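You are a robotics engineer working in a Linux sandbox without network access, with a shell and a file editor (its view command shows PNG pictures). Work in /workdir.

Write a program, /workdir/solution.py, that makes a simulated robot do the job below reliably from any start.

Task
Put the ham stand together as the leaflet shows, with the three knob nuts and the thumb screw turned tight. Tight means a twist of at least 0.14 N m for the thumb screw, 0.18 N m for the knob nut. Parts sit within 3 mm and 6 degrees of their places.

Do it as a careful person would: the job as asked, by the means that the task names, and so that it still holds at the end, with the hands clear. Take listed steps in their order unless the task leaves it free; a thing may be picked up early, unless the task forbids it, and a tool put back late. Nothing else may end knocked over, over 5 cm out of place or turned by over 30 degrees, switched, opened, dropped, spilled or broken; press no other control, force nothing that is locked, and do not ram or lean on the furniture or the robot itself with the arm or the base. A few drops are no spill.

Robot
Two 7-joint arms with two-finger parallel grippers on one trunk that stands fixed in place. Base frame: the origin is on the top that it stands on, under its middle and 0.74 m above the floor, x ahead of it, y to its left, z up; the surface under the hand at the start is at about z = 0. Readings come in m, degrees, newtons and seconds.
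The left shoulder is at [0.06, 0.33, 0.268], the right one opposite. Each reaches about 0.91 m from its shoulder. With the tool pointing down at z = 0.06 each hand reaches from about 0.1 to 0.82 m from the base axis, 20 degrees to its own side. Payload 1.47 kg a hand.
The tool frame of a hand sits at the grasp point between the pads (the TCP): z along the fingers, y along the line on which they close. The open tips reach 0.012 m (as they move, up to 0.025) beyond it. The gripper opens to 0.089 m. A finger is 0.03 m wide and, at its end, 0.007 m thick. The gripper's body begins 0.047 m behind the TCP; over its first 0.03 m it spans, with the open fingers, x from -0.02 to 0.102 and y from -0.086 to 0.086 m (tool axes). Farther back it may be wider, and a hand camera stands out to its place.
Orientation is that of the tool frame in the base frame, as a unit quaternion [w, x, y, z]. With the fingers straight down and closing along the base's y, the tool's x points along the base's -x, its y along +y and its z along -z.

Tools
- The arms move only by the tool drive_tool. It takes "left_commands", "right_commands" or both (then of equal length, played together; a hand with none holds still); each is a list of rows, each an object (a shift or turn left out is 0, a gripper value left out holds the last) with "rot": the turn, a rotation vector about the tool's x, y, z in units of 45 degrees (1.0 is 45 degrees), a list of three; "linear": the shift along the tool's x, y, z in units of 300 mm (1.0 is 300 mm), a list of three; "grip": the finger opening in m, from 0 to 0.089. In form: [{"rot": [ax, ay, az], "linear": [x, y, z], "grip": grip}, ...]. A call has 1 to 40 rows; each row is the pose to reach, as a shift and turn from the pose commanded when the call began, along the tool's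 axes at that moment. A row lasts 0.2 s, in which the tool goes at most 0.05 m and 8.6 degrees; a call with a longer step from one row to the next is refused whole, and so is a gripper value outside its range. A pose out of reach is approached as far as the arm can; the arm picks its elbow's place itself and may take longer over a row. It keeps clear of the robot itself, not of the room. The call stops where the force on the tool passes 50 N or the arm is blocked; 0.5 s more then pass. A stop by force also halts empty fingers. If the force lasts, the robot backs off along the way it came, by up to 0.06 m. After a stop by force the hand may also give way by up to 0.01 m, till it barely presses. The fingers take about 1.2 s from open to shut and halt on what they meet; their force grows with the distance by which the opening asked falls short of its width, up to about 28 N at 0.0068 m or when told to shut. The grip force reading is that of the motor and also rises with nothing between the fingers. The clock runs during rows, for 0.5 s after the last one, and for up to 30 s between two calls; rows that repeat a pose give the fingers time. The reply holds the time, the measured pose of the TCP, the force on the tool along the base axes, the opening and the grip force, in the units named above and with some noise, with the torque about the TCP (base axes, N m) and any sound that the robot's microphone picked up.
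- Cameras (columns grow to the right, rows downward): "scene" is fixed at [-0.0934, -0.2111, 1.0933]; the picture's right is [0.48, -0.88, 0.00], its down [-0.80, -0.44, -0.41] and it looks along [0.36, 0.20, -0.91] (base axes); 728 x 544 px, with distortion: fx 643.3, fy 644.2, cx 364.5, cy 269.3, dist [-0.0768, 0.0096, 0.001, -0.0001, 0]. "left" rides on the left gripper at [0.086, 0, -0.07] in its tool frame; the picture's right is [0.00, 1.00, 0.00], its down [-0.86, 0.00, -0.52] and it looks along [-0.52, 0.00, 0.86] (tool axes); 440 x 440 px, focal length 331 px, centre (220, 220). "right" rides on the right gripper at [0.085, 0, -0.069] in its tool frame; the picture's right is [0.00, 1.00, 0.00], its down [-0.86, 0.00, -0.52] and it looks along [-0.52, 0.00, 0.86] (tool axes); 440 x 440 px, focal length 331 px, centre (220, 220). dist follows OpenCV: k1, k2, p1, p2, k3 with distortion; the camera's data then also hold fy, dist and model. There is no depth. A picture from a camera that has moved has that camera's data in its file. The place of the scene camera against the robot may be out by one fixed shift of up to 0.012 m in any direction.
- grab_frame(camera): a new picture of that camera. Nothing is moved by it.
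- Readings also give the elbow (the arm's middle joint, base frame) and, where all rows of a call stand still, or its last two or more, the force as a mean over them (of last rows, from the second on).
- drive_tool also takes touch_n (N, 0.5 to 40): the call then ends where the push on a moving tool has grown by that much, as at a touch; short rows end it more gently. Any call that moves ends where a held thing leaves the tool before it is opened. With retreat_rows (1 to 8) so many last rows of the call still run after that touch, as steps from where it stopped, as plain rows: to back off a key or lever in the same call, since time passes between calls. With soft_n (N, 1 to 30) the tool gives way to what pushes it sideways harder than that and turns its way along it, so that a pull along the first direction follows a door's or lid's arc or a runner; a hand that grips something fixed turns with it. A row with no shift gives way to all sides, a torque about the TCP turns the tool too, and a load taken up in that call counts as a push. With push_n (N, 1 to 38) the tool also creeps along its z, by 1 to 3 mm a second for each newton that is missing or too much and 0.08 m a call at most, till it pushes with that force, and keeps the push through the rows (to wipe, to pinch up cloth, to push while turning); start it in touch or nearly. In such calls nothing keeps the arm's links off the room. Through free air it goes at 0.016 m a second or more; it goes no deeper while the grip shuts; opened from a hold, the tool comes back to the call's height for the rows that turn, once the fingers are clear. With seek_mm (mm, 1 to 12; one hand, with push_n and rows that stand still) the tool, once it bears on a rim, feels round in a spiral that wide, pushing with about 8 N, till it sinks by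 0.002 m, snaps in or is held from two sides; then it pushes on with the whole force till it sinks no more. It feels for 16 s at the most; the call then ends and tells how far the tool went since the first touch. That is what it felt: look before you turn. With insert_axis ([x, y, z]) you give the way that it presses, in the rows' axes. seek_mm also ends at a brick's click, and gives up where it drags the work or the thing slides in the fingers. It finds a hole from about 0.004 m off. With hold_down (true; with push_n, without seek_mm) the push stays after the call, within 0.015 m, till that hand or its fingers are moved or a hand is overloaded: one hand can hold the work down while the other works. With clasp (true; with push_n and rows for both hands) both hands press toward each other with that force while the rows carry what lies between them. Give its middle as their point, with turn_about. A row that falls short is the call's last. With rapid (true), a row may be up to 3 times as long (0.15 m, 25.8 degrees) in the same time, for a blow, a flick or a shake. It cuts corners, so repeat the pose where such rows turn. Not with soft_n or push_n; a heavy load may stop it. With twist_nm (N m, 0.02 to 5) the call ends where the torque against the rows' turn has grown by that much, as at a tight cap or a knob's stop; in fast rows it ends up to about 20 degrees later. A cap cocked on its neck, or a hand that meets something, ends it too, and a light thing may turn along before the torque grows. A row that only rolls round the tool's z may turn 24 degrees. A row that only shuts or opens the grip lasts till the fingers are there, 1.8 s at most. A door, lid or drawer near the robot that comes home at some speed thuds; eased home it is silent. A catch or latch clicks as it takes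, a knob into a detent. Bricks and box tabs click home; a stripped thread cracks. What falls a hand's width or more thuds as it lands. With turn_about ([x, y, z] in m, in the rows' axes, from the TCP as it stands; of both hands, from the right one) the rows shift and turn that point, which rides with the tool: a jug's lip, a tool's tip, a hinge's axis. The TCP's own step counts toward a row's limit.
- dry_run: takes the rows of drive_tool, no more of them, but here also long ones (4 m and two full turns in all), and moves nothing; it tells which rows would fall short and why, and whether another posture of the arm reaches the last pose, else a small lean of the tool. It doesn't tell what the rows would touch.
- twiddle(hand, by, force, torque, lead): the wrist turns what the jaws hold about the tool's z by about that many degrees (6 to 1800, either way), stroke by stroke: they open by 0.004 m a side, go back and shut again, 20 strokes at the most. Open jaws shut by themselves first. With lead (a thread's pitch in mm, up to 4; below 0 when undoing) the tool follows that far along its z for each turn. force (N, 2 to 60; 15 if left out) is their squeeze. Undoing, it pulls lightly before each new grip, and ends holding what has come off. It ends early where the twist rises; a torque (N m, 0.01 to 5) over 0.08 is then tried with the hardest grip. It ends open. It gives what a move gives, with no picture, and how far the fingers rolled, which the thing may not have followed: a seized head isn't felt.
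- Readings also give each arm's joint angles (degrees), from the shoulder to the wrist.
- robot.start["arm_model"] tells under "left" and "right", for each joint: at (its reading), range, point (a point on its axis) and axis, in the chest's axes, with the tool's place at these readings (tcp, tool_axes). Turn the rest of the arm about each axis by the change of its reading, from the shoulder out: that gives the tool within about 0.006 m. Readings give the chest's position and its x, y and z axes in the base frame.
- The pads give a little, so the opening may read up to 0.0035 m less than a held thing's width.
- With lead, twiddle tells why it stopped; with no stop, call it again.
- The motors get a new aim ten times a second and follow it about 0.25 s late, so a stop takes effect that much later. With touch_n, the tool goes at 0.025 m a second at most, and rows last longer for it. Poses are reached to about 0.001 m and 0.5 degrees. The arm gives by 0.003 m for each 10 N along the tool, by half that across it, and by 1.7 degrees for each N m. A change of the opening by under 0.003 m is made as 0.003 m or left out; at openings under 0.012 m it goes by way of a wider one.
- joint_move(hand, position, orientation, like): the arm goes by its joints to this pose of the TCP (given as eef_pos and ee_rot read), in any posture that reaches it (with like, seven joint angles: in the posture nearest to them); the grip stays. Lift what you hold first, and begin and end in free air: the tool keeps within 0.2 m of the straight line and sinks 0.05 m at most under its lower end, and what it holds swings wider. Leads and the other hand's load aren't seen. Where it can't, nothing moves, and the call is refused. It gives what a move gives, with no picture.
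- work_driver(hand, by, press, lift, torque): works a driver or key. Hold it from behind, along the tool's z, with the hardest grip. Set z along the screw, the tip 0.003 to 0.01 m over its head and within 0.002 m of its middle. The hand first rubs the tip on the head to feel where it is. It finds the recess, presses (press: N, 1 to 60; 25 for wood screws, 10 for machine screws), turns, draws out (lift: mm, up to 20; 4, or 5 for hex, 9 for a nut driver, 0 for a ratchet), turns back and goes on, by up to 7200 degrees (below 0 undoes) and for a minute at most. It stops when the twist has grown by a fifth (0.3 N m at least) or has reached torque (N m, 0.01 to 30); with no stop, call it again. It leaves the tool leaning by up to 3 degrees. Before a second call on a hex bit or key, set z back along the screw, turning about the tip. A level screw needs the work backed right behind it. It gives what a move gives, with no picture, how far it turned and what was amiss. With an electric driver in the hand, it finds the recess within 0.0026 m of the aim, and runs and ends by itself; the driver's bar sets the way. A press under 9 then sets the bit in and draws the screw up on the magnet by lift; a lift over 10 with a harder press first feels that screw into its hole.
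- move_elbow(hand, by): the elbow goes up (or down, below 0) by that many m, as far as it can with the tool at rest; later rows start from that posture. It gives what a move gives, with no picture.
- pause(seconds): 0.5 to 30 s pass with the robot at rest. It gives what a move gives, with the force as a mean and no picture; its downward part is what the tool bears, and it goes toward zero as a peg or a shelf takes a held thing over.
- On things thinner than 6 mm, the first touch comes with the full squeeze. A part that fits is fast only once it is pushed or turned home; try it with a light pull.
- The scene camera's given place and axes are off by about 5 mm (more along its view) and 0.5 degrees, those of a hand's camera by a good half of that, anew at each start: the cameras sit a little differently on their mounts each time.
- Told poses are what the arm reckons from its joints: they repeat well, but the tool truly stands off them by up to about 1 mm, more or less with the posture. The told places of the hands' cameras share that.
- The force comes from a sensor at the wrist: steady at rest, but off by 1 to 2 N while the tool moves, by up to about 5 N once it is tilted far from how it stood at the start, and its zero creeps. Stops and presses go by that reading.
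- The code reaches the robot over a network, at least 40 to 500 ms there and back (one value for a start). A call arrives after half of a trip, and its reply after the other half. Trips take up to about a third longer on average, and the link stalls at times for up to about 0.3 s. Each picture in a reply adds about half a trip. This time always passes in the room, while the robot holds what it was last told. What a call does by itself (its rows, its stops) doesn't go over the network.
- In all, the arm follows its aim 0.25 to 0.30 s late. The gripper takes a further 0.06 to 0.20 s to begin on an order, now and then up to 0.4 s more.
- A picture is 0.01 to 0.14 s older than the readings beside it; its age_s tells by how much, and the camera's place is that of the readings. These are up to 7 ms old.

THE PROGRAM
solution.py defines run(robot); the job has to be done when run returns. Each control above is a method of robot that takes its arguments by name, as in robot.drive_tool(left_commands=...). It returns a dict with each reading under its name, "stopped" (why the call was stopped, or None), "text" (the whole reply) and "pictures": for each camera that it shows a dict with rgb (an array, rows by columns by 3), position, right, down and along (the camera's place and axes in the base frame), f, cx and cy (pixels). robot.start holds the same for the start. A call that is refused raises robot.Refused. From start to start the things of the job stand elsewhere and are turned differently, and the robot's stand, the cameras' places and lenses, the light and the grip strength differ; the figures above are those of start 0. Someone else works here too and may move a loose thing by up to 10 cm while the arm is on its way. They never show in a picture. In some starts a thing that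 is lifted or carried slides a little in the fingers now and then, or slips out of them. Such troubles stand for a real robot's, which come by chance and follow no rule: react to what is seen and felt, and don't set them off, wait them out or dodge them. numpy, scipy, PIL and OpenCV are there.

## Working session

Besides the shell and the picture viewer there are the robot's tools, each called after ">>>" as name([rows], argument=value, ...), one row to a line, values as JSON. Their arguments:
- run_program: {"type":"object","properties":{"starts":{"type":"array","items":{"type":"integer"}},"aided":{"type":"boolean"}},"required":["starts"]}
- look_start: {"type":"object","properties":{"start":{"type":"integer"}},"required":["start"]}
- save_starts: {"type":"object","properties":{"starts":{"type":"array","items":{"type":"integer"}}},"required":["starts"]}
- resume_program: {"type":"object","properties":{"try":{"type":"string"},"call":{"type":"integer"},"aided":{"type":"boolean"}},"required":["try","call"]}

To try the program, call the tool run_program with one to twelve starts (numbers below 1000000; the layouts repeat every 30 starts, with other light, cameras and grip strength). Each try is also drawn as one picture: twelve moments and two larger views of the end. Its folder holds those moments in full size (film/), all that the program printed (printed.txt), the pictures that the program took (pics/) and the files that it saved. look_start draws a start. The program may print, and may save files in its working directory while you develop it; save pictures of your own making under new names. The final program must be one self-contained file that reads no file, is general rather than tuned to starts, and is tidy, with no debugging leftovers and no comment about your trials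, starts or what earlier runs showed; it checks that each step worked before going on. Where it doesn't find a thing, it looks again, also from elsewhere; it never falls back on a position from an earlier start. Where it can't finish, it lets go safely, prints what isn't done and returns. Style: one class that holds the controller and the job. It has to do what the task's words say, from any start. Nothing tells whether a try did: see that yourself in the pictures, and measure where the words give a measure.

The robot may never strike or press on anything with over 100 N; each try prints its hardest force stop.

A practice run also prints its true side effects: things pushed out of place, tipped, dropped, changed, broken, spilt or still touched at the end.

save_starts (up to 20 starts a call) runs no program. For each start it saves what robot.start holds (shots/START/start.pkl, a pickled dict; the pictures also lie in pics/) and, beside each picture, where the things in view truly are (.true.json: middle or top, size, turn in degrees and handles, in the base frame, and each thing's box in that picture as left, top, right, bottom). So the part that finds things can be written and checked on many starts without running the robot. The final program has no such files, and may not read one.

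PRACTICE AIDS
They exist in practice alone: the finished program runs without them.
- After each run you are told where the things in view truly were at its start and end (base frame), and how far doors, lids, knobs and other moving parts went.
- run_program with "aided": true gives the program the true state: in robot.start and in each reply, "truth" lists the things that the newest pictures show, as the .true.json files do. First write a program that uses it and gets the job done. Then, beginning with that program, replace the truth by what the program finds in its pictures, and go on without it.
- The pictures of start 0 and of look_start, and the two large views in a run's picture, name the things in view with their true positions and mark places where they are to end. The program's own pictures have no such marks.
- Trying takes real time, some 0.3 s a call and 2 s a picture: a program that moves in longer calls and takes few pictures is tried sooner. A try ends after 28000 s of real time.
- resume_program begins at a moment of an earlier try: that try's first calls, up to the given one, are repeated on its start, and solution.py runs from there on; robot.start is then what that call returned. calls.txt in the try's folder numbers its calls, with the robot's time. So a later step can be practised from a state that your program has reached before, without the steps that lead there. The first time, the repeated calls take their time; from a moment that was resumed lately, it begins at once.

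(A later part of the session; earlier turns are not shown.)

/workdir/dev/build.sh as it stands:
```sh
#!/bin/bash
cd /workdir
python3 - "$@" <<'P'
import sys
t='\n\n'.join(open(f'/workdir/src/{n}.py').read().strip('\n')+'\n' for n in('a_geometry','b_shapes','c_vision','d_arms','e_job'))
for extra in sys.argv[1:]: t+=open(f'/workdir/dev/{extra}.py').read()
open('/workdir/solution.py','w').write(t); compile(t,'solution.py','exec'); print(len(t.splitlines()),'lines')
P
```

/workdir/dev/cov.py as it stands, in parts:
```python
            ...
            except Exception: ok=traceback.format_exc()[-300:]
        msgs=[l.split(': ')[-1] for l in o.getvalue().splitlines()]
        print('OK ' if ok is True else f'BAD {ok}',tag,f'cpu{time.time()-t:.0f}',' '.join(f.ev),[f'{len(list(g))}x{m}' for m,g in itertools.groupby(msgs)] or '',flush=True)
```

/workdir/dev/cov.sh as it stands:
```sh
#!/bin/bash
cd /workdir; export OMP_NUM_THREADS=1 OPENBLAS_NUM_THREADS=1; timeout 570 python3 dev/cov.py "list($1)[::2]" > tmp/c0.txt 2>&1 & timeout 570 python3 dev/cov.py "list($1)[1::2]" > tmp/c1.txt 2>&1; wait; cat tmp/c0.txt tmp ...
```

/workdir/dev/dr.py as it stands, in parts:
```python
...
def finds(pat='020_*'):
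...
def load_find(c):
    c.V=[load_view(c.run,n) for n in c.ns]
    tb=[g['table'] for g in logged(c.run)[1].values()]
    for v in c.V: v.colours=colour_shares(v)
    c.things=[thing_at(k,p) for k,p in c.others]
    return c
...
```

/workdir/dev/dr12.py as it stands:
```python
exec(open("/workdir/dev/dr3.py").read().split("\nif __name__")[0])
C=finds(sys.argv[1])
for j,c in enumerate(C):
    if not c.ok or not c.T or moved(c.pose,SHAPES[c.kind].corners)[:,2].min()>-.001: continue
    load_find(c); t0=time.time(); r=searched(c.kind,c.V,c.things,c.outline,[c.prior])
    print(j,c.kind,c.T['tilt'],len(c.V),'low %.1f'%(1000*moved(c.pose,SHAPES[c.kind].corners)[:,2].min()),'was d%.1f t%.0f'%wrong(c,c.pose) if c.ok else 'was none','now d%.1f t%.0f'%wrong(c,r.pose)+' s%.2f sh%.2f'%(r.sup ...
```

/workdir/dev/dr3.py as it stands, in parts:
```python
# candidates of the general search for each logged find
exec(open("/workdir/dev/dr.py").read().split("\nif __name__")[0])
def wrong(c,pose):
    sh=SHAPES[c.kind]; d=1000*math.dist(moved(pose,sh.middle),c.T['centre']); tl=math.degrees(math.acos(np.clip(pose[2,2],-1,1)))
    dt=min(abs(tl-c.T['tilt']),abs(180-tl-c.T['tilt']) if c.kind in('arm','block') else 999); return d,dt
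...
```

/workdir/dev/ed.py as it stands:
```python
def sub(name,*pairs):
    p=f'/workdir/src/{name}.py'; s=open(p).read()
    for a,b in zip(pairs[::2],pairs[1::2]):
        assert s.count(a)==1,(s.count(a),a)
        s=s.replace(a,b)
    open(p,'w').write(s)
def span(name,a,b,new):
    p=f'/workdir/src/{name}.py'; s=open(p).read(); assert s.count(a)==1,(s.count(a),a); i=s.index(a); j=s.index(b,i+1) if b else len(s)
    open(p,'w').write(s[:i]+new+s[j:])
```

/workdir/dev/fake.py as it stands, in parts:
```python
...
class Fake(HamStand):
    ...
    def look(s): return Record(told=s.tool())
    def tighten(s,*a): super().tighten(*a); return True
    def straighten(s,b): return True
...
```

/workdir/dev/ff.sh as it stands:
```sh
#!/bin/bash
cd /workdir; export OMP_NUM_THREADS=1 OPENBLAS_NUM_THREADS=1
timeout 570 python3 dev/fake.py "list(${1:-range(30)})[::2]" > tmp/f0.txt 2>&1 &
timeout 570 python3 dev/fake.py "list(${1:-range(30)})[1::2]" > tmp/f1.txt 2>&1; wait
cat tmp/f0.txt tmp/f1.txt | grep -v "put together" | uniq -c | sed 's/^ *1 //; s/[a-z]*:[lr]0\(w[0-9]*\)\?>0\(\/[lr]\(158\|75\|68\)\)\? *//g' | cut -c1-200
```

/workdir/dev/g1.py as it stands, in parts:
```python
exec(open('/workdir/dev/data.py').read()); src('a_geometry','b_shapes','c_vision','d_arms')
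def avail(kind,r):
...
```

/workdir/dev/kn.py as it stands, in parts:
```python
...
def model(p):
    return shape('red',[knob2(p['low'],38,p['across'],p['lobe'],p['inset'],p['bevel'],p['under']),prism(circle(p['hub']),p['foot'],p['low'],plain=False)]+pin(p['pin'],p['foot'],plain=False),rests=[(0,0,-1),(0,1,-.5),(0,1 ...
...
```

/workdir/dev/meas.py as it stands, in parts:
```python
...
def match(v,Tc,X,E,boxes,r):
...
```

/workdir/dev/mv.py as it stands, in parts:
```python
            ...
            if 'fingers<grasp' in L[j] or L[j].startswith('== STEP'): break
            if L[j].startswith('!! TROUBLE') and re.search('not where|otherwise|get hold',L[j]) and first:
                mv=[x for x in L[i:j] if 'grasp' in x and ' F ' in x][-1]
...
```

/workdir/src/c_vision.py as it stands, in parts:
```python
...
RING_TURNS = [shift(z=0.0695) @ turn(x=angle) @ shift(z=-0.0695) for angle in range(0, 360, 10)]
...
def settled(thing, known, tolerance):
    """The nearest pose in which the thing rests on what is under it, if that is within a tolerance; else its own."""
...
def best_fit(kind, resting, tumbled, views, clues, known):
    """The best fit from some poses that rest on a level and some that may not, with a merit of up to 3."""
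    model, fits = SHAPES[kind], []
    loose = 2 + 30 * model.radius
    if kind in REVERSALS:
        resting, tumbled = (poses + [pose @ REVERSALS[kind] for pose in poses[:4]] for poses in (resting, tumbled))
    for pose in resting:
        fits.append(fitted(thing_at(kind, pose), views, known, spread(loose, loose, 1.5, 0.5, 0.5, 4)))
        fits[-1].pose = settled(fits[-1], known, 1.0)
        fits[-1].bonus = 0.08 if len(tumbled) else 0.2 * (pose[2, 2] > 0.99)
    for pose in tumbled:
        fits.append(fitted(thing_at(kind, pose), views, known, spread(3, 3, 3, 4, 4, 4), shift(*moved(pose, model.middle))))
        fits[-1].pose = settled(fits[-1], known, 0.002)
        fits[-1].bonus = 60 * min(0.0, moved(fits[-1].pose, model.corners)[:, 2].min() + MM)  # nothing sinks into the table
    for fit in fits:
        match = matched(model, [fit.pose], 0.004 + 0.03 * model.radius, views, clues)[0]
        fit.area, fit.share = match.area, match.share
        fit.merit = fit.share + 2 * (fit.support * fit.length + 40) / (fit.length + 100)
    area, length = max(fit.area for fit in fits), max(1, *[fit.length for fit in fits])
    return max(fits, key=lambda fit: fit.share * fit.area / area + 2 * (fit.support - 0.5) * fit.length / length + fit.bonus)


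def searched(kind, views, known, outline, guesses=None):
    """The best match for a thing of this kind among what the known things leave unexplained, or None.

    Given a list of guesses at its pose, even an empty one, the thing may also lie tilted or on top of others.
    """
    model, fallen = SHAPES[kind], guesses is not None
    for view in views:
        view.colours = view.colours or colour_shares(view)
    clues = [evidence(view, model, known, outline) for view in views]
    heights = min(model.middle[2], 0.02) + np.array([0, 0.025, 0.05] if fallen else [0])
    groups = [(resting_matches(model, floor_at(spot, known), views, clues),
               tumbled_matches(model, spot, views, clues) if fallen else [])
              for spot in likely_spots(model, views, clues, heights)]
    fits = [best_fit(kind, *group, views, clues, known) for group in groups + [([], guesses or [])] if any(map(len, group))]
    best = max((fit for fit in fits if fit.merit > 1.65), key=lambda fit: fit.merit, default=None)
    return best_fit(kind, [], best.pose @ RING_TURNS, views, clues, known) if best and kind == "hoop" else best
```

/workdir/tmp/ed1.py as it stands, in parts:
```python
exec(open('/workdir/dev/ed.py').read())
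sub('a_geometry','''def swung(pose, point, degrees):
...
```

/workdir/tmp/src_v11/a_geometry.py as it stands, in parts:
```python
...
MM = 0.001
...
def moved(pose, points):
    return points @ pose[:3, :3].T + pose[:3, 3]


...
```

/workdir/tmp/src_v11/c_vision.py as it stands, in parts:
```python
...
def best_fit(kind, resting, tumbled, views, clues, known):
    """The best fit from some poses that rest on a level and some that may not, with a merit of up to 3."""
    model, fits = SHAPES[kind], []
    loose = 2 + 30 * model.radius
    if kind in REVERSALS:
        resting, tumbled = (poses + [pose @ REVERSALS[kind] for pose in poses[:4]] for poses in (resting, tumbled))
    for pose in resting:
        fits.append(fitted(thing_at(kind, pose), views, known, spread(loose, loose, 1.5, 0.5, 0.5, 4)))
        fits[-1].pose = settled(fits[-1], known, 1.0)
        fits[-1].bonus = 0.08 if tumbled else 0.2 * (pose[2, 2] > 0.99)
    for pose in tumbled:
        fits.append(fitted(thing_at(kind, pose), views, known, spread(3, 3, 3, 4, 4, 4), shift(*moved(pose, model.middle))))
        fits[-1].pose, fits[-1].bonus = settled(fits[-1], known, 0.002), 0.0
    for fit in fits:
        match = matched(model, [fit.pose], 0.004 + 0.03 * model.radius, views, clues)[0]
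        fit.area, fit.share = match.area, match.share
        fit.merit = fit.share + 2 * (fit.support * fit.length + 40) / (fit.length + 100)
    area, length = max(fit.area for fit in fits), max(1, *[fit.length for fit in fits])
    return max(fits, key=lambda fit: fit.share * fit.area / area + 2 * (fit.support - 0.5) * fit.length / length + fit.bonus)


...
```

```bash
cd /workdir; export OMP_NUM_THREADS=1 OPENBLAS_NUM_THREADS=1; python3 - <<'E'
exec(open('dev/ed.py').read())
sub('c_vision','''    return best_fit(kind, [], best.pose @ RING_TURNS, views, clues, known) if best and kind == "hoop" else best''',
'''    if best and kind == "hoop":
        return best_fit(kind, [], [best.pose @ spin for spin in RING_TURNS], views, clues, known)
    return best''','0.08 if len(tumbled) else','0.08 if tumbled else')
E
cat > dev/dr13.py <<'E'
exec(open("/workdir/dev/dr3.py").read().split("\nif __name__")[0])
C=finds(sys.argv[1])
s=open('/workdir/src/c_vision.py').read().replace("    return max(fits, key=lambda fit: fit.share * fit.area / area","    for f in fits: print('  d%.1f t%.0f'%wrong(c,f.pose),'s%.2f L%.0f sh%.2f A%.0f b%.2f'%(f.support,f.length,f.share,f.area,f.bonus),'%.2f'%(f.share * f.area / area + 2 * (f.support - 0.5) * f.length / length + f.bonus),'m%.2f'%f.merit) if wrong(c,f.pose)[0]<12 else 0\n    print('--')\n    return max(fits, key=lambda fit: fit.share * fit.area / area")
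exec(s)
for j in map(int,sys.argv[2:]):
    c=load_find(C[j]); print(j); r=searched(c.kind,c.V,c.things,c.outline,[c.prior])
E
python3 dev/dr13.py '030_*' 6 11 31
```

```text
6
  d2.3 t0 s0.76 L1625 sh0.89 A1796 b0.08 1.02 m2.37
  d4.2 t3 s0.73 L1058 sh0.95 A1286 b-0.27 0.36 m2.36
  d2.4 t7 s0.70 L1680 sh0.92 A1583 b-0.15 0.65 m2.29
  d3.4 t48 s0.65 L1041 sh0.74 A3253 b0.00 0.89 m1.99
  d3.0 t67 s0.56 L1150 sh0.79 A2917 b-0.23 0.54 m1.88
  d11.3 t63 s0.65 L1526 sh0.66 A2489 b0.00 0.74 m1.92
  d6.4 t34 s0.56 L1846 sh0.79 A3041 b-0.09 0.76 m1.90
  d7.4 t39 s0.47 L1565 sh-341064.12 A2932 b-0.82 -300843.21 m-341063.19
  d2.5 t46 s0.62 L1043 sh0.73 A3250 b-0.42 0.43 m1.94
--
--
  d5.5 t2 s0.78 L1612 sh0.89 A1841 b-0.25 1.21 m2.41
--
11
  d1.3 t0 s0.69 L1668 sh0.93 A1795 b0.08 0.99 m2.28
  d5.8 t42 s0.52 L1177 sh0.78 A2840 b-0.30 0.49 m1.79
  d6.8 t48 s0.46 L1777 sh0.69 A2727 b-0.29 0.29 m1.60
  d3.6 t66 s0.46 L1793 sh0.65 A2666 b0.00 0.53 m1.57
  d3.4 t0 s0.68 L1665 sh0.94 A1778 b-0.14 0.75 m2.27
  d7.6 t65 s0.40 L1182 sh0.67 A2567 b-0.40 0.08 m1.47
  d5.3 t68 s0.45 L1190 sh0.70 A2663 b-0.10 0.49 m1.59
  d5.0 t43 s0.43 L1164 sh-360490.28 A2774 b-0.67 -348797.43 m-360489.42
  d8.6 t62 s0.43 L1949 sh0.57 A2754 b0.00 0.41 m1.43
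  d8.0 t50 s0.38 L1857 sh0.61 A2477 b-0.42 -0.12 m1.38
--
--
--
--
  d3.1 t0 s0.69 L1667 sh0.93 A1761 b-0.14 1.18 m2.28
--
31
  d0.8 t0 s0.78 L1570 sh0.85 A1003 b0.08 0.86 m2.35
--
--
--
--
  d3.5 t0 s0.77 L1569 sh0.96 A988 b-0.15 1.35 m2.46
--
```

```bash
cd /workdir; export OMP_NUM_THREADS=1 OPENBLAS_NUM_THREADS=1; python3 - <<'E'
exec(open('dev/ed.py').read())
sub('c_vision','''        fits[-1].pose = settled(fits[-1], known, 0.002)
        fits[-1].bonus = 60 * min(0.0, moved(fits[-1].pose, model.corners)[:, 2].min() + MM)  # nothing sinks into the table
''','''        fits[-1].pose, fits[-1].bonus = settled(fits[-1], known, 0.002), 0.0
''','''        fit.area, fit.share = match.area, match.share
''','''        under_table = max(0.0, -MM - moved(fit.pose, model.corners)[:, 2].min())
        fit.area, fit.share = match.area, match.share - 60 * under_table
''')
E
python3 dev/dr12.py '029_*' > tmp/h.txt 2>&1 & python3 dev/dr12.py '030_*' > tmp/d.txt 2>&1; wait; cat tmp/h.txt; echo; cat tmp/d.txt
```

```text
16 hoop 70 3 low -1.9 was d0.6 t0 now d0.6 t0 s0.76 sh0.60
18 dish 90 3 low -8.7 was d8.7 t0 now d1.4 t0 s0.76 sh0.93
19 dish 90 3 low -7.0 was d24.5 t67 now d2.7 t0 s0.71 sh0.80
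20 dish 90 3 low -3.2 was d3.4 t0 now d1.5 t0 s0.76 sh0.88
21 dish 90 3 low -6.6 was d7.0 t0 now d2.2 t0 s0.76 sh0.91
26 cradle 54 3 low -1.3 was d1.1 t0 now d1.1 t0 s0.87 sh0.92
28 hoop 90 3 low -5.0 was d11.3 t0 now d5.5 t0 s0.86 sh0.87
80 block 15 3 low -1.4 was d1.4 t0 now d1.4 t0 s0.85 sh0.84
89 dish 166 3 low -1.1 was d0.9 t1 now d0.9 t1 s0.85 sh0.94
122 hoop 103 3 low -1.7 was d1.5 t0 now d1.4 t0 s0.82 sh0.51

6 dish 90 3 low -5.1 was d5.5 t2 now d2.3 t0 s0.76 sh0.89
8 cradle 51 3 low -2.0 was d0.8 t0 now d1.6 t1 s0.76 sh0.91
11 dish 90 3 low -3.3 was d3.1 t0 now d1.3 t0 s0.69 sh0.93
13 cradle 51 3 low -2.1 was d0.6 t0 now d1.5 t1 s0.80 sh0.93
20 cradle 51 3 low -2.1 was d753.6 t129 none
31 dish 90 3 low -3.5 was d3.5 t0 now d0.8 t0 s0.78 sh0.85
```

```bash
cd /workdir; export OMP_NUM_THREADS=1 OPENBLAS_NUM_THREADS=1; sed -i 's/super().tighten(\*a); return True/super().tighten(*a); return 1.0/' dev/fake.py; sed -i "s/msgs=\[l.split(': ')\[-1\] for l in o.getvalue().splitlines()\]/msgs=[l.split(': ')[-1] for l in o.getvalue().splitlines() if 'tightened' not in l]/" dev/cov.py; sed -i 's/grep -v "put together"/grep -v "put together\\|tightened"/' dev/ff.sh; dev/ff.sh; dev/cov.sh "range(120,240)" "BAD|cradle"
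```

```text
0 836s cpu11 
2 859s cpu11 cra:r45w4>61 
4 892s cpu12 cra:r45w4>table0 
6 1026s cpu18 blo:r0>table0 dis:r0w2>table0 scr:r0>table0 boa:r0(120,0) col:l15>15 scr:r0>table0 
8 877s cpu11 scr:r47>15/r158 
10 843s cpu12 scr:l30>30/l158 
12 868s cpu13 /r60 scr:l30>30/l158 
14 848s cpu14 boa:r0(30,0) col:l15>15 scr:l15>15/l158 
16 830s cpu11 
18 950s cpu15 blo:r0>table0 dis:r0w56>table0 boa:r0(30,0) col:l15>15 /r60 scr:r15>15/l158 
20 869s cpu10 
22 815s cpu13 
24 828s cpu12 cra:r22w44>30 
26 837s cpu13 nut:r15>15/r158 scr:l15>15/l158 
28 841s cpu12 nut:r15>15/r158 scr:r15>15/r158 
1 862s cpu13 blo:r30>30 nut:l15>15/l158 cra:r15w44>15 
3 878s cpu12 cra:r15w44>15 
      3 cradle block: no grip fits the block
5 865s cpu14 boa:r0(40,0) /l60 blo:l15>15 
7 960s cpu27 col:l30>30 nut:l45>table0 nut:l0>table0 /l60 
11 883s cpu13 col:r15>15 cra:r30w4>table52 cra:r22w44>30 
13 855s cpu12 col:l15>15 /r60 
15 850s cpu13 col:l30>30 scr:l15>15/l158 
23 795s cpu13 col:r30>30 nut:l15>15/l158 cra:r15w44>15 
25 890s cpu13 blo:r0>table0 boa:r0(110,0) col:l15>15 
27 949s cpu14 blo:l0>table0 nut:l0>table0 boa:r0(70,0) col:l15>15 nut:r30>30/r158 scr:l15>15/l158 
29 881s cpu12 col:l30>30 /l60 cra:r15w44>15 scr:r30>30/r158 
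120
BAD False 127 L14 column0 rest2 [150, 165, 38] cpu14 col:r23>table128 col:r23>table128 col:r23>table128 col:r23>table128 col:r23>table128 col:r23>table128 col:r23>table128 col:r23>table128 c
BAD False 205 L15 dish9 rest2 [478, 22, 28] cpu6 DRAGdish FINDdish DRAGdish FINDdish DRAGdish FINDdish DRAGdish ['12ng']
BAD False 239 L25 column0 rest2 [267, 484, 38] cpu13 DRAGcolumn FINDcolumn DRAGcolumn FINDcolumn col:l38>table128 col:l38>table128 col:l38>table128 col:l38>table128 col:l38>table128 col:l38>
BAD False 149 L8 column0 rest2 [318, 315, 38] cpu11 DRAGcolumn FINDcolumn DRAGcolumn FINDcolumn DRAGcolumn FINDcolumn DRAGcolumn ['12ng']
OK  161 L29 cradle5 rest0 [278, -134, 30] cpu2 cra:r0w44>0 
OK  165 L16 cradle5 rest0 [215, -814, 30] cpu2 cra:r0w44>0 
OK  177 L20 cradle5 rest0 [367, 6, 56] cpu2 cra:r0w44>0 
OK  190 L7 cradle5 rest0 [385, -311, 30] cpu2 cra:r0w44>0 
OK  221 L10 cradle5 rest0 [306, -279, 30] cpu2 cra:l0w44>0 
OK  238 L18 cradle5 rest0 [199, -83, 30] cpu5 cra:l0w44>0 
OK  129 L15 cradle5 rest1 [214, -152, 22] cpu2 cra:r22w44>30 
OK  189 L11 cradle5 rest1 [245, -191, 22] cpu2 cra:r22w44>30 
OK  193 L18 cradle5 rest1 [131, -88, 22] cpu4 cra:l22w44>30 
OK  222 L11 cradle5 rest1 [239, -173, 22] cpu2 cra:r22w44>30 
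OK  224 L25 cradle5 rest1 [268, -184, 22] cpu5 cra:l5w4>48 
OK  227 L11 cradle5 rest1 [169, -106, 48] cpu2 cra:l5w4>48 
OK  235 L20 cradle5 rest1 [482, -160, 22] cpu2 cra:l22w44>30 
OK  151 L22 cradle5 rest2 [243, -2, 48] cpu2 cra:l45w4>61 
OK  169 L27 cradle5 rest2 [192, -14, 48] cpu5 cra:l45w4>61 
OK  204 L23 cradle5 rest2 [310, -610, 22] cpu2 cra:r45w4>61 
OK  211 L4 cradle5 rest2 [205, -203, 22] cpu2 cra:r30w4>table52 cra:r22w44>30 
OK  130 L22 cradle5 rest3 [358, -155, 30] cpu3 cra:r45w44>table89 cra:r59w44>30 
OK  139 L12 cradle5 rest3 [333, -115, 30] cpu3 cra:r30w44>table89 cra:r59w44>30 
OK  143 L28 cradle5 rest3 [521, 346, 30] cpu3 cra:l30w44>table89 cra:l59w44>30 
OK  237 L24 cradle5 rest3 [300, -198, 30] cpu3 cra:r30w44>table89 cra:r59w44>30 
```

```bash
cd /workdir; for k in column block cradle arm hoop screw dish nut; do echo -n "$k: "; cat runs/02*/dbg.txt | awk -v k=$k '/^-- find/{on=($4==k)} on&&/^   found True.*tilt/{split($NF,a,"/"); printf "%s\n", a[2]; on=0}' | sort -n | uniq -c | awk '{printf "%s°x%s ",$2,$1}'; echo; done
```

```text
column: 0°x24 14°x1 26°x1 97°x3 101°x1 116°x7 
block: 0°x20 7°x4 8°x1 13°x1 14°x1 15°x3 16°x2 17°x2 180°x2 
cradle: 0°x4 8°x1 13°x1 54°x7 55°x1 66°x1 71°x1 73°x2 74°x1 90°x14 101°x2 102°x1 103°x1 104°x1 113°x1 154°x1 158°x1 180°x6 
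arm: 0°x4 25°x1 73°x2 90°x30 94°x1 97°x1 102°x1 103°x2 139°x1 
hoop: 0°x2 10°x1 18°x1 19°x1 70°x1 87°x1 90°x19 102°x1 103°x5 
screw: 0°x3 61°x6 62°x1 72°x1 90°x4 180°x3 
dish: 0°x22 15°x1 26°x1 90°x5 166°x1 
nut: 0°x31 34°x1 38°x3 39°x2 90°x7 120°x1 165°x1 167°x3 180°x24 
```

```bash
cd /workdir; grep -l "tilt [0-9]*/116" runs/02*/dbg.txt; for f in $(grep -l "tilt [0-9]*/116" runs/02*/dbg.txt); do echo "## $f"; grep -E "!!|-- |found|== STEP" $f | sed -n '/STEP column/,/STEP first/p' | grep -v "== STEP\|-- find" | sed 's/!! TROUBLE/!!/; s/   found True/  F/; s/\.0//g' | cut -c1-90 | head -30; done
```

```text
runs/022_start150/dbg.txt
runs/022_start151/dbg.txt
runs/022_start152/dbg.txt
runs/022_start158/dbg.txt
runs/029_start300/dbg.txt
runs/029_start307/dbg.txt
## runs/022_start150/dbg.txt
-- grasp column right lean 0 > 0 w 03
-- DROP column hover
!! slipped (on purpose)
  F [302, 283, 32] err [-0.9, 0.5, -0.1] yaw-0 tilt 116/116
-- grasp column right lean 4 > 23 w 03
-- grasp column left lean 52 > 45 w 03
## runs/022_start151/dbg.txt
-- grasp column left lean 0 > 0 w 03
-- DROP column way 11/12
!! slipped (on purpose)
  F [226, -102, 75] err [-0.2, 0.2, 0.2] yaw0 tilt 25/26
-- DRAG column [226, -102, 75] by [0, 70, 0]
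  F [223, -37, 32] err [0.4, 0.2, 0.2] yaw-0 tilt 116/116
-- DRAGGED column [-2, 65, -43] of [0, 70, 0]
-- grasp column left lean 4 > 23 w 03
!! the column slipped out of the fingers
  F [224, -38, 32] err [0.1, 0.4, 0.2] yaw0 tilt 116/116
-- grasp column left lean 4 > 23 w 03
-- grasp column left lean 37 > 60 w 03
## runs/022_start152/dbg.txt
-- grasp column left lean 0 > 0 w 03
!! the column is not where it was
  F [427, 342, 42] err [0.5, -0.8, -0.5] yaw0 tilt 0/0
-- grasp column left lean 0 > 0 w 03
-- DROP column way 5/6
!! slipped (on purpose)
  F [295, 290, 32] err [-0.2, -0.8, 0.1] yaw-1 tilt 116/116
-- grasp column right lean 19 > 38 w 03
-- grasp column left lean 52 > 45 w 03
## runs/022_start158/dbg.txt
-- grasp column left lean 0 > 0 w 03
-- DROP column way 3/4
!! slipped (on purpose)
  F [304, 279, 32] err [0.3, -0.3, -0.1] yaw-0 tilt 116/116
-- grasp column left lean 19 > 38 w 03
-- grasp column left lean 52 > 45 w 03
## runs/029_start300/dbg.txt
-- grasp column right lean 0 > 0 w 03
-- DROP column way 3/4
!! slipped (on purpose)
  F [298, 279, 32] err [-0.8, -0.1, -0.2] yaw0 tilt 116/116
-- grasp column right lean 4 > 23 w 03
-- grasp column left lean 52 > 45 w 03
## runs/029_start307/dbg.txt
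-- grasp column left lean 30 > 30 w 03
-- DROP column way 17/20
!! slipped (on purpose)
  F [296, 391, 32] err [0.1, 0.7, 0.1] yaw0 tilt 116/116
-- grasp column left lean 11 > 8 w 03
-- grasp column left lean 37 > 60 w 03
```

```bash
cd /workdir; dev/build.sh; awk 'length>130' solution.py | head; rm -rf tmp/src_v11; cp -r src tmp/src_v11; python3 -m pyflakes solution.py 2>&1 | head
```

```text
1795 lines
python3.13: No module named pyflakes
```

>>> run_program(starts=[360,361,362,363,365,368,371,372,373,375,376,378])

```text
start 360: the program ran to its end; ended at 1355 s after 514 calls; force stops 0; side effects: none; picture: runs/031_start360/film.png
truly, at the start (base frame, m): ham stand board middle [0.295, 0.05, 0.029], turned -90.0 degrees; column middle [0.211, 0.318, 0.043], turned -100.0 degrees; square arm middle [0.255, 0.425, 0.067], turned -90.0 degrees; cradle block middle [0.197, -0.224, 0.01], turned 17.0 degrees; swivel cradle middle [0.403, -0.447, 0.031], turned -106.0 degrees; drip dish middle [0.452, -0.202, 0.012], turned 7.0 degrees; knob nut middle [0.061, 0.087, 0.01], turned 35.0 degrees; knob nut middle [0.127, 0.075, 0.01], turned -21.0 degrees; knob nut middle [0.477, 0.035, 0.01], turned -87.0 degrees; thumb screw middle [0.446, -0.309, 0.019], turned -32.0 degrees; leaflet middle [0.632, -0.03, 0.133], turned -89.0 degrees
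truly, at the end (base frame, m): ham stand board middle [0.292, 0.047, 0.029], turned -91.0 degrees; column middle [0.296, 0.181, 0.068], turned -91.0 degrees; square arm middle [0.297, 0.181, 0.093], turned 177.0 degrees; hoop middle [0.297, 0.181, 0.187], turned -92.0 degrees; cradle block middle [0.291, -0.043, 0.036], turned -91.0 degrees; swivel cradle middle [0.29, -0.088, 0.059], turned -91.0 degrees; drip dish middle [0.294, 0.092, 0.032], turned 88.0 degrees; knob nut middle [0.292, 0.007, 0.055], turned -32.0 degrees; knob nut middle [0.355, 0.181, 0.04], turned -89.0 degrees; knob nut middle [0.235, 0.183, 0.04], turned -76.0 degrees; thumb screw middle [0.297, 0.181, 0.247], turned -69.0 degrees
first knob nut: tightened with 0.35 N m
second knob nut: tightened with 0.42 N m
third knob nut: tightened with 0.40 N m
thumb screw: the screw slipped out of the fingers
thumb screw: the screw slipped out of the fingers
thumb screw: tightened with 0.42 N m
The ham stand is put together.

start 361: the program ran to its end; ended at 1172 s after 462 calls; force stops 0; side effects: none; picture: runs/031_start361/film.png
truly, at the start (base frame, m): ham stand board middle [0.244, -0.271, 0.029], turned -88.0 degrees; column middle [0.414, -0.017, 0.043], turned -2.0 degrees; square arm middle [0.205, 0.075, 0.067], turned -90.0 degrees; hoop middle [0.29, 0.075, 0.063], turned -90.0 degrees; cradle block middle [0.11, -0.58, 0.01], turned 23.0 degrees; swivel cradle middle [0.064, -0.767, 0.031], turned 163.0 degrees; drip dish middle [0.474, -0.638, 0.012], turned 98.0 degrees; knob nut middle [0.0, -0.092, 0.01], turned -44.0 degrees; knob nut middle [0.376, -0.168, 0.01], turned -147.0 degrees; knob nut middle [0.431, -0.379, 0.01], turned 152.0 degrees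; thumb screw middle [0.356, -0.781, 0.019], turned -99.0 degrees; leaflet middle [0.605, -0.249, 0.133], turned -90.0 degrees
truly, at the end (base frame, m): ham stand board middle [0.243, -0.27, 0.029], turned -88.0 degrees; column middle [0.24, -0.136, 0.068], turned -88.0 degrees; square arm middle [0.24, -0.136, 0.093], turned -86.0 degrees; hoop middle [0.24, -0.136, 0.187], turned -89.0 degrees; cradle block middle [0.246, -0.36, 0.036], turned -88.0 degrees; swivel cradle middle [0.248, -0.405, 0.059], turned -88.0 degrees; drip dish middle [0.241, -0.226, 0.032], turned 92.0 degrees; knob nut middle [0.244, -0.31, 0.055], turned 34.0 degrees; knob nut middle [0.179, -0.137, 0.04], turned 175.0 degrees; knob nut middle [0.299, -0.134, 0.04], turned 179.0 degrees; thumb screw middle [0.24, -0.136, 0.247], turned -162.0 degrees
first knob nut: tightened with 0.37 N m
second knob nut: tightened with 0.28 N m
third knob nut: tightened with 0.26 N m
thumb screw: the screw is not where it was
thumb screw: the thumb screw did not go in
thumb screw: tightened with 0.38 N m
The ham stand is put together.

start 362: the program ran to its end; ended at 1043 s after 483 calls; force stops 0; side effects: none; picture: runs/031_start362/film.png
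truly, at the start (base frame, m): ham stand board middle [0.287, 0.057, 0.029], turned -88.0 degrees; column middle [0.508, 0.342, 0.043], turned 90.0 degrees; square arm middle [0.255, 0.425, 0.067], turned -90.0 degrees; hoop middle [0.34, 0.425, 0.063], turned -90.0 degrees; cradle block middle [0.282, -0.214, 0.01], turned 1.0 degrees; swivel cradle middle [0.484, -0.354, 0.022], turned -25.0 degrees; drip dish middle [0.45, -0.124, 0.012], turned 154.0 degrees; knob nut middle [0.432, 0.408, 0.01], turned 38.0 degrees; knob nut middle [0.439, 0.228, 0.01], turned 121.0 degrees; knob nut middle [0.096, -0.069, 0.01], turned 51.0 degrees; thumb screw middle [0.163, -0.204, 0.019], turned -138.0 degrees; leaflet middle [0.644, -0.024, 0.133], turned -88.0 degrees
truly, at the end (base frame, m): ham stand board middle [0.287, 0.059, 0.029], turned -89.0 degrees; column middle [0.286, 0.193, 0.068], turned 91.0 degrees; square arm middle [0.287, 0.192, 0.093], turned -179.0 degrees; hoop middle [0.287, 0.193, 0.187], turned -90.0 degrees; cradle block middle [0.288, -0.031, 0.036], turned -90.0 degrees; swivel cradle middle [0.289, -0.076, 0.059], turned 91.0 degrees; drip dish middle [0.287, 0.103, 0.032], turned 90.0 degrees; knob nut middle [0.345, 0.195, 0.04], turned -1.0 degrees; knob nut middle [0.225, 0.193, 0.04], turned 71.0 degrees; knob nut middle [0.287, 0.019, 0.055], turned 50.0 degrees; thumb screw middle [0.287, 0.193, 0.247], turned -42.0 degrees
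first knob nut: tightened with 0.32 N m
second knob nut: tightened with 0.32 N m
third knob nut: tightened with 0.31 N m
thumb screw: tightened with 0.38 N m
The ham stand is put together.

start 363: the program ran to its end; ended at 1047 s after 430 calls; force stops 0; side effects: none; picture: runs/031_start363/film.png
truly, at the start (base frame, m): ham stand board middle [0.306, 0.073, 0.029], turned -91.0 degrees; column middle [0.291, 0.539, 0.043], turned -100.0 degrees; square arm middle [0.255, 0.425, 0.067], turned -90.0 degrees; hoop middle [0.34, 0.425, 0.063], turned -90.0 degrees; cradle block middle [0.216, -0.206, 0.01], turned -24.0 degrees; swivel cradle middle [0.258, -0.413, 0.031], turned -53.0 degrees; drip dish middle [0.583, -0.278, 0.012], turned 134.0 degrees; knob nut middle [0.31, 0.332, 0.01], turned -121.0 degrees; knob nut middle [0.16, -0.098, 0.01], turned -35.0 degrees; knob nut middle [0.45, -0.072, 0.01], turned -79.0 degrees; thumb screw middle [0.38, -0.396, 0.019], turned -41.0 degrees; leaflet middle [0.606, 0.031, 0.133], turned -93.0 degrees
truly, at the end (base frame, m): ham stand board middle [0.302, 0.072, 0.029], turned -92.0 degrees; column middle [0.308, 0.208, 0.068], turned -92.0 degrees; square arm middle [0.308, 0.208, 0.093], turned 179.0 degrees; hoop middle [0.308, 0.207, 0.187], turned -93.0 degrees; cradle block middle [0.299, -0.019, 0.036], turned -92.0 degrees; swivel cradle middle [0.298, -0.064, 0.059], turned -92.0 degrees; drip dish middle [0.304, 0.118, 0.032], turned 88.0 degrees; knob nut middle [0.3, 0.032, 0.055], turned -166.0 degrees; knob nut middle [0.367, 0.205, 0.04], turned 12.0 degrees; knob nut middle [0.247, 0.209, 0.04], turned -119.0 degrees; thumb screw middle [0.308, 0.207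, 0.247], turned 57.0 degrees
first knob nut: tightened with 0.30 N m
second knob nut: tightened with 0.41 N m
third knob nut: tightened with 0.36 N m
thumb screw: tightened with 0.31 N m
The ham stand is put together.

start 365: the program ran to its end; ended at 1102 s after 468 calls; force stops 0; side effects: none; picture: runs/031_start365/film.png
truly, at the start (base frame, m): ham stand board middle [0.279, 0.218, 0.029], turned -87.0 degrees; column middle [0.07, 0.584, 0.043], turned -74.0 degrees; square arm middle [0.205, 0.575, 0.067], turned -90.0 degrees; hoop middle [0.29, 0.575, 0.063], turned -90.0 degrees; cradle block middle [0.037, -0.16, 0.01], turned -106.0 degrees; swivel cradle middle [0.344, -0.237, 0.031], turned 60.0 degrees; drip dish middle [0.476, -0.149, 0.012], turned 139.0 degrees; knob nut middle [0.439, 0.054, 0.01], turned 71.0 degrees; knob nut middle [0.371, 0.446, 0.01], turned -76.0 degrees; knob nut middle [0.45, 0.219, 0.01], turned 78.0 degrees; thumb screw middle [0.099, -0.043, 0.019], turned 75.0 degrees; leaflet middle [0.615, 0.146, 0.133], turned -91.0 degrees
truly, at the end (base frame, m): ham stand board middle [0.277, 0.181, 0.029], turned -88.0 degrees; column middle [0.274, 0.316, 0.068], turned -88.0 degrees; square arm middle [0.274, 0.316, 0.093], turned -176.0 degrees; hoop middle [0.273, 0.316, 0.187], turned -89.0 degrees; cradle block middle [0.28, 0.091, 0.036], turned -88.0 degrees; swivel cradle middle [0.282, 0.045, 0.059], turned 93.0 degrees; drip dish middle [0.276, 0.227, 0.032], turned -88.0 degrees; knob nut middle [0.213, 0.314, 0.04], turned 41.0 degrees; knob nut middle [0.278, 0.141, 0.055], turned -158.0 degrees; knob nut middle [0.333, 0.318, 0.04], turned 74.0 degrees; thumb screw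 middle [0.273, 0.316, 0.247], turned 137.0 degrees
first knob nut: tightened with 0.29 N m
second knob nut: tightened with 0.35 N m
cradle block: no grip fits the block
cradle block: no grip fits the block
third knob nut: tightened with 0.31 N m
thumb screw: tightened with 0.26 N m
The ham stand is put together.

start 368: the program ran to its end; ended at 1020 s after 436 calls; force stops 0; side effects: none; picture: runs/031_start368/film.png
truly, at the start (base frame, m): ham stand board middle [0.295, 0.05, 0.029], turned -90.0 degrees; column middle [0.376, 0.3, 0.043], turned -99.0 degrees; square arm middle [0.255, 0.425, 0.067], turned -90.0 degrees; hoop middle [0.34, 0.425, 0.063], turned -90.0 degrees; cradle block middle [0.126, -0.216, 0.01], turned -2.0 degrees; swivel cradle middle [0.403, -0.411, 0.031], turned 158.0 degrees; drip dish middle [0.454, -0.252, 0.012], turned 99.0 degrees; knob nut middle [0.475, 0.065, 0.01], turned -5.0 degrees; knob nut middle [0.255, 0.327, 0.01], turned -59.0 degrees; knob nut middle [0.424, -0.083, 0.01], turned -35.0 degrees; thumb screw middle [0.227, -0.384, 0.012], turned 59.0 degrees; leaflet middle [0.634, 0.157, 0.133], turned -93.0 degrees
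truly, at the end (base frame, m): ham stand board middle [0.293, 0.048, 0.029], turned -91.0 degrees; column middle [0.296, 0.182, 0.068], turned -91.0 degrees; square arm middle [0.297, 0.182, 0.093], turned 177.0 degrees; hoop middle [0.297, 0.182, 0.187], turned -92.0 degrees; cradle block middle [0.292, -0.042, 0.036], turned -91.0 degrees; swivel cradle middle [0.291, -0.087, 0.059], turned -91.0 degrees; drip dish middle [0.294, 0.093, 0.032], turned 90.0 degrees; knob nut middle [0.235, 0.184, 0.04], turned -41.0 degrees; knob nut middle [0.293, 0.008, 0.055], turned -107.0 degrees; knob nut middle [0.355, 0.182, 0.04], turned -41.0 degrees; thumb screw middle [0.297, 0.182, 0.247], turned -122.0 degrees
first knob nut: tightened with 0.40 N m
second knob nut: tightened with 0.32 N m
third knob nut: tightened with 0.36 N m
thumb screw: tightened with 0.42 N m
The ham stand is put together.

start 371: the program ran to its end; ended at 964 s after 413 calls; force stops 0; side effects: none; picture: runs/031_start371/film.png
truly, at the start (base frame, m): ham stand board middle [0.213, 0.076, 0.029], turned -95.0 degrees; column middle [0.435, 0.265, 0.043], turned 137.0 degrees; square arm middle [0.255, 0.425, 0.067], turned -90.0 degrees; hoop middle [0.34, 0.425, 0.063], turned -90.0 degrees; cradle block middle [0.303, -0.195, 0.01], turned -176.0 degrees; swivel cradle middle [0.204, -0.273, 0.022], turned 136.0 degrees; drip dish middle [0.487, -0.259, 0.012], turned 167.0 degrees; knob nut middle [0.408, 0.074, 0.01], turned -108.0 degrees; knob nut middle [0.527, 0.41, 0.01], turned 13.0 degrees; knob nut middle [0.465, -0.077, 0.01], turned 71.0 degrees; thumb screw middle [0.33, -0.453, 0.019], turned 50.0 degrees; leaflet middle [0.635, 0.066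, 0.133], turned -91.0 degrees
truly, at the end (base frame, m): ham stand board middle [0.213, 0.076, 0.029], turned -97.0 degrees; column middle [0.228, 0.21, 0.068], turned 83.0 degrees; square arm middle [0.228, 0.21, 0.093], turned 174.0 degrees; hoop middle [0.228, 0.21, 0.187], turned -97.0 degrees; cradle block middle [0.203, -0.013, 0.036], turned -96.0 degrees; drip dish middle [0.217, 0.121, 0.032], turned -96.0 degrees; knob nut middle [0.169, 0.217, 0.04], turned 140.0 degrees; knob nut middle [0.208, 0.037, 0.055], turned -99.0 degrees; knob nut middle [0.288, 0.204, 0.04], turned 75.0 degrees; thumb screw middle [0.228, 0.21, 0.247], turned 83.0 degrees
first knob nut: tightened with 0.31 N m
second knob nut: tightened with 0.30 N m
third knob nut: tightened with 0.34 N m
thumb screw: tightened with 0.30 N m
The ham stand is put together.

start 372: the program ran to its end; ended at 1041 s after 446 calls; force stops 0; side effects: none; picture: runs/031_start372/film.png
truly, at the start (base frame, m): ham stand board middle [0.284, 0.15, 0.029], turned -90.0 degrees; column middle [0.302, 0.44, 0.043], turned -93.0 degrees; square arm middle [0.255, 0.525, 0.067], turned -90.0 degrees; hoop middle [0.34, 0.525, 0.063], turned -90.0 degrees; cradle block middle [0.177, -0.146, 0.01], turned -9.0 degrees; swivel cradle middle [0.448, -0.241, 0.031], turned 122.0 degrees; drip dish middle [0.418, 0.14, 0.012], turned 1.0 degrees; knob nut middle [0.458, 0.243, 0.01], turned -38.0 degrees; knob nut middle [0.358, -0.119, 0.01], turned -51.0 degrees; knob nut middle [0.489, 0.092, 0.01], turned 60.0 degrees; thumb screw middle [0.04, -0.205, 0.019], turned 18.0 degrees
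truly, at the end (base frame, m): ham stand board middle [0.28, 0.151, 0.029], turned -90.0 degrees; column middle [0.281, 0.285, 0.068], turned -90.0 degrees; square arm middle [0.28, 0.285, 0.093], turned 180.0 degrees; hoop middle [0.28, 0.285, 0.187], turned -91.0 degrees; cradle block middle [0.28, 0.06, 0.036], turned -90.0 degrees; swivel cradle middle [0.281, 0.016, 0.059], turned 90.0 degrees; drip dish middle [0.281, 0.197, 0.032], turned -90.0 degrees; knob nut middle [0.28, 0.111, 0.055], turned -94.0 degrees; knob nut middle [0.22, 0.286, 0.04], turned -84.0 degrees; knob nut middle [0.34, 0.286, 0.04], turned 101.0 degrees; thumb screw middle [0.28, 0.285, 0.247], turned -7.0 degrees
first knob nut: tightened with 0.30 N m
second knob nut: tightened with 0.33 N m
cradle block: the block is not where it was
third knob nut: tightened with 0.35 N m
thumb screw: tightened with 0.34 N m
The ham stand is put together.

start 373: the program ran to its end; ended at 1057 s after 463 calls; force stops 0; side effects: none; picture: runs/031_start373/film.png
truly, at the start (base frame, m): ham stand board middle [0.295, 0.15, 0.029], turned -90.0 degrees; column middle [0.164, 0.541, 0.043], turned -21.0 degrees; square arm middle [0.255, 0.525, 0.067], turned -90.0 degrees; cradle block middle [0.309, -0.116, 0.01], turned -164.0 degrees; swivel cradle middle [0.421, -0.334, 0.031], turned 77.0 degrees; drip dish middle [0.447, -0.079, 0.012], turned 16.0 degrees; knob nut middle [0.479, 0.042, 0.01], turned 4.0 degrees; knob nut middle [0.445, 0.293, 0.01], turned 67.0 degrees; thumb screw middle [0.141, -0.011, 0.019], turned 79.0 degrees; leaflet middle [0.639, 0.192, 0.133], turned -85.0 degrees
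truly, at the end (base frame, m): ham stand board middle [0.294, 0.149, 0.029], turned -91.0 degrees; column middle [0.297, 0.284, 0.068], turned -91.0 degrees; square arm middle [0.297, 0.284, 0.093], turned 178.0 degrees; hoop middle [0.297, 0.284, 0.187], turned -92.0 degrees; cradle block middle [0.294, 0.059, 0.036], turned -90.0 degrees; swivel cradle middle [0.294, 0.014, 0.059], turned 90.0 degrees; drip dish middle [0.294, 0.193, 0.032], turned 89.0 degrees; knob nut middle [0.356, 0.283, 0.04], turned 174.0 degrees; knob nut middle [0.236, 0.284, 0.04], turned -18.0 degrees; knob nut middle [0.294, 0.109, 0.055], turned 10.0 degrees; thumb screw middle [0.297, 0.284, 0.247], turned 134.0 degrees
first knob nut: tightened with 0.31 N m
second knob nut: tightened with 0.24 N m
third knob nut: tightened with 0.30 N m
thumb screw: tightened with 0.39 N m
The ham stand is put together.

start 375: the program ran to its end; ended at 1082 s after 405 calls; force stops 0; side effects: none; picture: runs/031_start375/film.png
truly, at the start (base frame, m): ham stand board middle [0.289, 0.189, 0.029], turned -85.0 degrees; column middle [0.065, 0.487, 0.043], turned 6.0 degrees; square arm middle [0.255, 0.525, 0.067], turned -90.0 degrees; cradle block middle [0.273, -0.096, 0.01], turned 6.0 degrees; swivel cradle middle [0.204, -0.208, 0.031], turned -135.0 degrees; drip dish middle [0.486, -0.154, 0.012], turned 107.0 degrees; knob nut middle [0.434, 0.194, 0.01], turned -102.0 degrees; knob nut middle [0.458, 0.307, 0.01], turned -71.0 degrees; knob nut middle [0.486, 0.165, 0.01], turned 3.0 degrees; thumb screw middle [0.472, -0.334, 0.019], turned 31.0 degrees; leaflet middle [0.645, 0.15, 0.133], turned -90.0 degrees
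truly, at the end (base frame, m): ham stand board middle [0.277, 0.196, 0.029], turned -86.0 degrees; column middle [0.268, 0.33, 0.068], turned -86.0 degrees; square arm middle [0.268, 0.33, 0.093], turned -175.0 degrees; hoop middle [0.268, 0.33, 0.187], turned -87.0 degrees; cradle block middle [0.285, 0.106, 0.036], turned -86.0 degrees; swivel cradle middle [0.289, 0.062, 0.059], turned -87.0 degrees; drip dish middle [0.274, 0.241, 0.032], turned 94.0 degrees; knob nut middle [0.207, 0.326, 0.04], turned -113.0 degrees; knob nut middle [0.28, 0.156, 0.055], turned -145.0 degrees; knob nut middle [0.327, 0.335, 0.04], turned 25.0 degrees; thumb screw middle [0.268, 0.33, 0.247], turned 108.0 degrees
first knob nut: tightened with 0.23 N m
second knob nut: tightened with 0.34 N m
third knob nut: tightened with 0.35 N m
thumb screw: tightened with 0.30 N m
The ham stand is put together.

start 376: the program ran to its end; ended at 1262 s after 498 calls; force stops 0; side effects: none; picture: runs/031_start376/film.png
truly, at the start (base frame, m): ham stand board middle [0.325, -0.273, 0.029], turned -83.0 degrees; column middle [0.379, 0.015, 0.043], turned 134.0 degrees; square arm middle [0.255, 0.125, 0.067], turned -90.0 degrees; hoop middle [0.34, 0.125, 0.063], turned -90.0 degrees; cradle block middle [0.116, -0.587, 0.01], turned -105.0 degrees; swivel cradle middle [0.218, -0.769, 0.031], turned 141.0 degrees; drip dish middle [0.561, -0.421, 0.012], turned -66.0 degrees; knob nut middle [0.262, 0.052, 0.01], turned 56.0 degrees; knob nut middle [0.232, -0.01, 0.01], turned -49.0 degrees; knob nut middle [0.156, -0.134, 0.01], turned -15.0 degrees; thumb screw middle [0.345, -0.741, 0.019], turned 126.0 degrees; leaflet middle [0.628, -0.138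, 0.133], turned -93.0 degrees
truly, at the end (base frame, m): ham stand board middle [0.325, -0.272, 0.029], turned -83.0 degrees; column middle [0.31, -0.138, 0.068], turned 97.0 degrees; square arm middle [0.311, -0.138, 0.093], turned -84.0 degrees; hoop middle [0.311, -0.138, 0.187], turned -84.0 degrees; cradle block middle [0.336, -0.361, 0.036], turned -83.0 degrees; swivel cradle middle [0.342, -0.406, 0.059], turned -83.0 degrees; drip dish middle [0.32, -0.227, 0.032], turned -83.0 degrees; knob nut middle [0.33, -0.311, 0.055], turned 20.0 degrees; knob nut middle [0.25, -0.145, 0.04], turned -107.0 degrees; knob nut middle [0.369, -0.131, 0.04], turned -4.0 degrees; thumb screw middle [0.311, -0.138, 0.247], turned 171.0 degrees
first knob nut: the nut is not where it was
first knob nut: tightened with 0.36 N m
second knob nut: tightened with 0.34 N m
cradle block: the block slipped out of the fingers
third knob nut: tightened with 0.29 N m
hoop: the hoop slipped out of the fingers
thumb screw: the screw slipped out of the fingers
thumb screw: tightened with 0.45 N m
The ham stand is put together.

start 378: the program ran to its end; ended at 1134 s after 519 calls; force stops 0; side effects: none; picture: runs/031_start378/film.png
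truly, at the start (base frame, m): ham stand board middle [0.275, 0.19, 0.029], turned -83.0 degrees; column middle [0.206, 0.473, 0.043], turned -73.0 degrees; square arm middle [0.205, 0.575, 0.067], turned -90.0 degrees; hoop middle [0.29, 0.575, 0.063], turned -90.0 degrees; cradle block middle [0.213, -0.07, 0.01], turned -169.0 degrees; swivel cradle middle [0.03, -0.138, 0.031], turned 120.0 degrees; drip dish middle [0.383, -0.085, 0.012], turned -116.0 degrees; knob nut middle [0.342, 0.451, 0.01], turned -78.0 degrees; knob nut middle [0.444, 0.244, 0.01], turned 19.0 degrees; knob nut middle [0.087, 0.186, 0.01], turned -9.0 degrees; thumb screw middle [0.017, 0.095, 0.019], turned -25.0 degrees; leaflet middle [0.602, 0.167, 0.133], turned -86.0 degrees
truly, at the end (base frame, m): ham stand board middle [0.274, 0.162, 0.029], turned -83.0 degrees; column middle [0.259, 0.296, 0.068], turned -83.0 degrees; square arm middle [0.258, 0.296, 0.093], turned -173.0 degrees; hoop middle [0.259, 0.296, 0.187], turned -84.0 degrees; cradle block middle [0.285, 0.073, 0.036], turned -83.0 degrees; swivel cradle middle [0.289, 0.028, 0.059], turned 97.0 degrees; drip dish middle [0.269, 0.206, 0.032], turned -82.0 degrees; knob nut middle [0.279, 0.122, 0.055], turned -161.0 degrees; knob nut middle [0.198, 0.289, 0.04], turned -14.0 degrees; knob nut middle [0.317, 0.303, 0.04], turned -2.0 degrees; thumb screw middle [0.259, 0.296, 0.247], turned -132.0 degrees
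column: the dish is not where it was
first knob nut: tightened with 0.30 N m
second knob nut: tightened with 0.29 N m
third knob nut: tightened with 0.31 N m
thumb screw: row 1 steps farther than a row can; nothing moved
thumb screw: tightened with 0.28 N m
The ham stand is put together.
```

```bash
cd /workdir; ls runs/031_start378; grep -n -i -B4 -A3 "refus\|farther" runs/031_start378/calls.txt | cut -c1-260 | head -30; head -3 runs/031_start378/calls.txt | cut -c1-300
```

```text
calls.txt
film
film.png
pics
printed.txt
solution.py
1 3.5 s joint_move
2 6.0 s drive_tool
3 8.2 s joint_move
```

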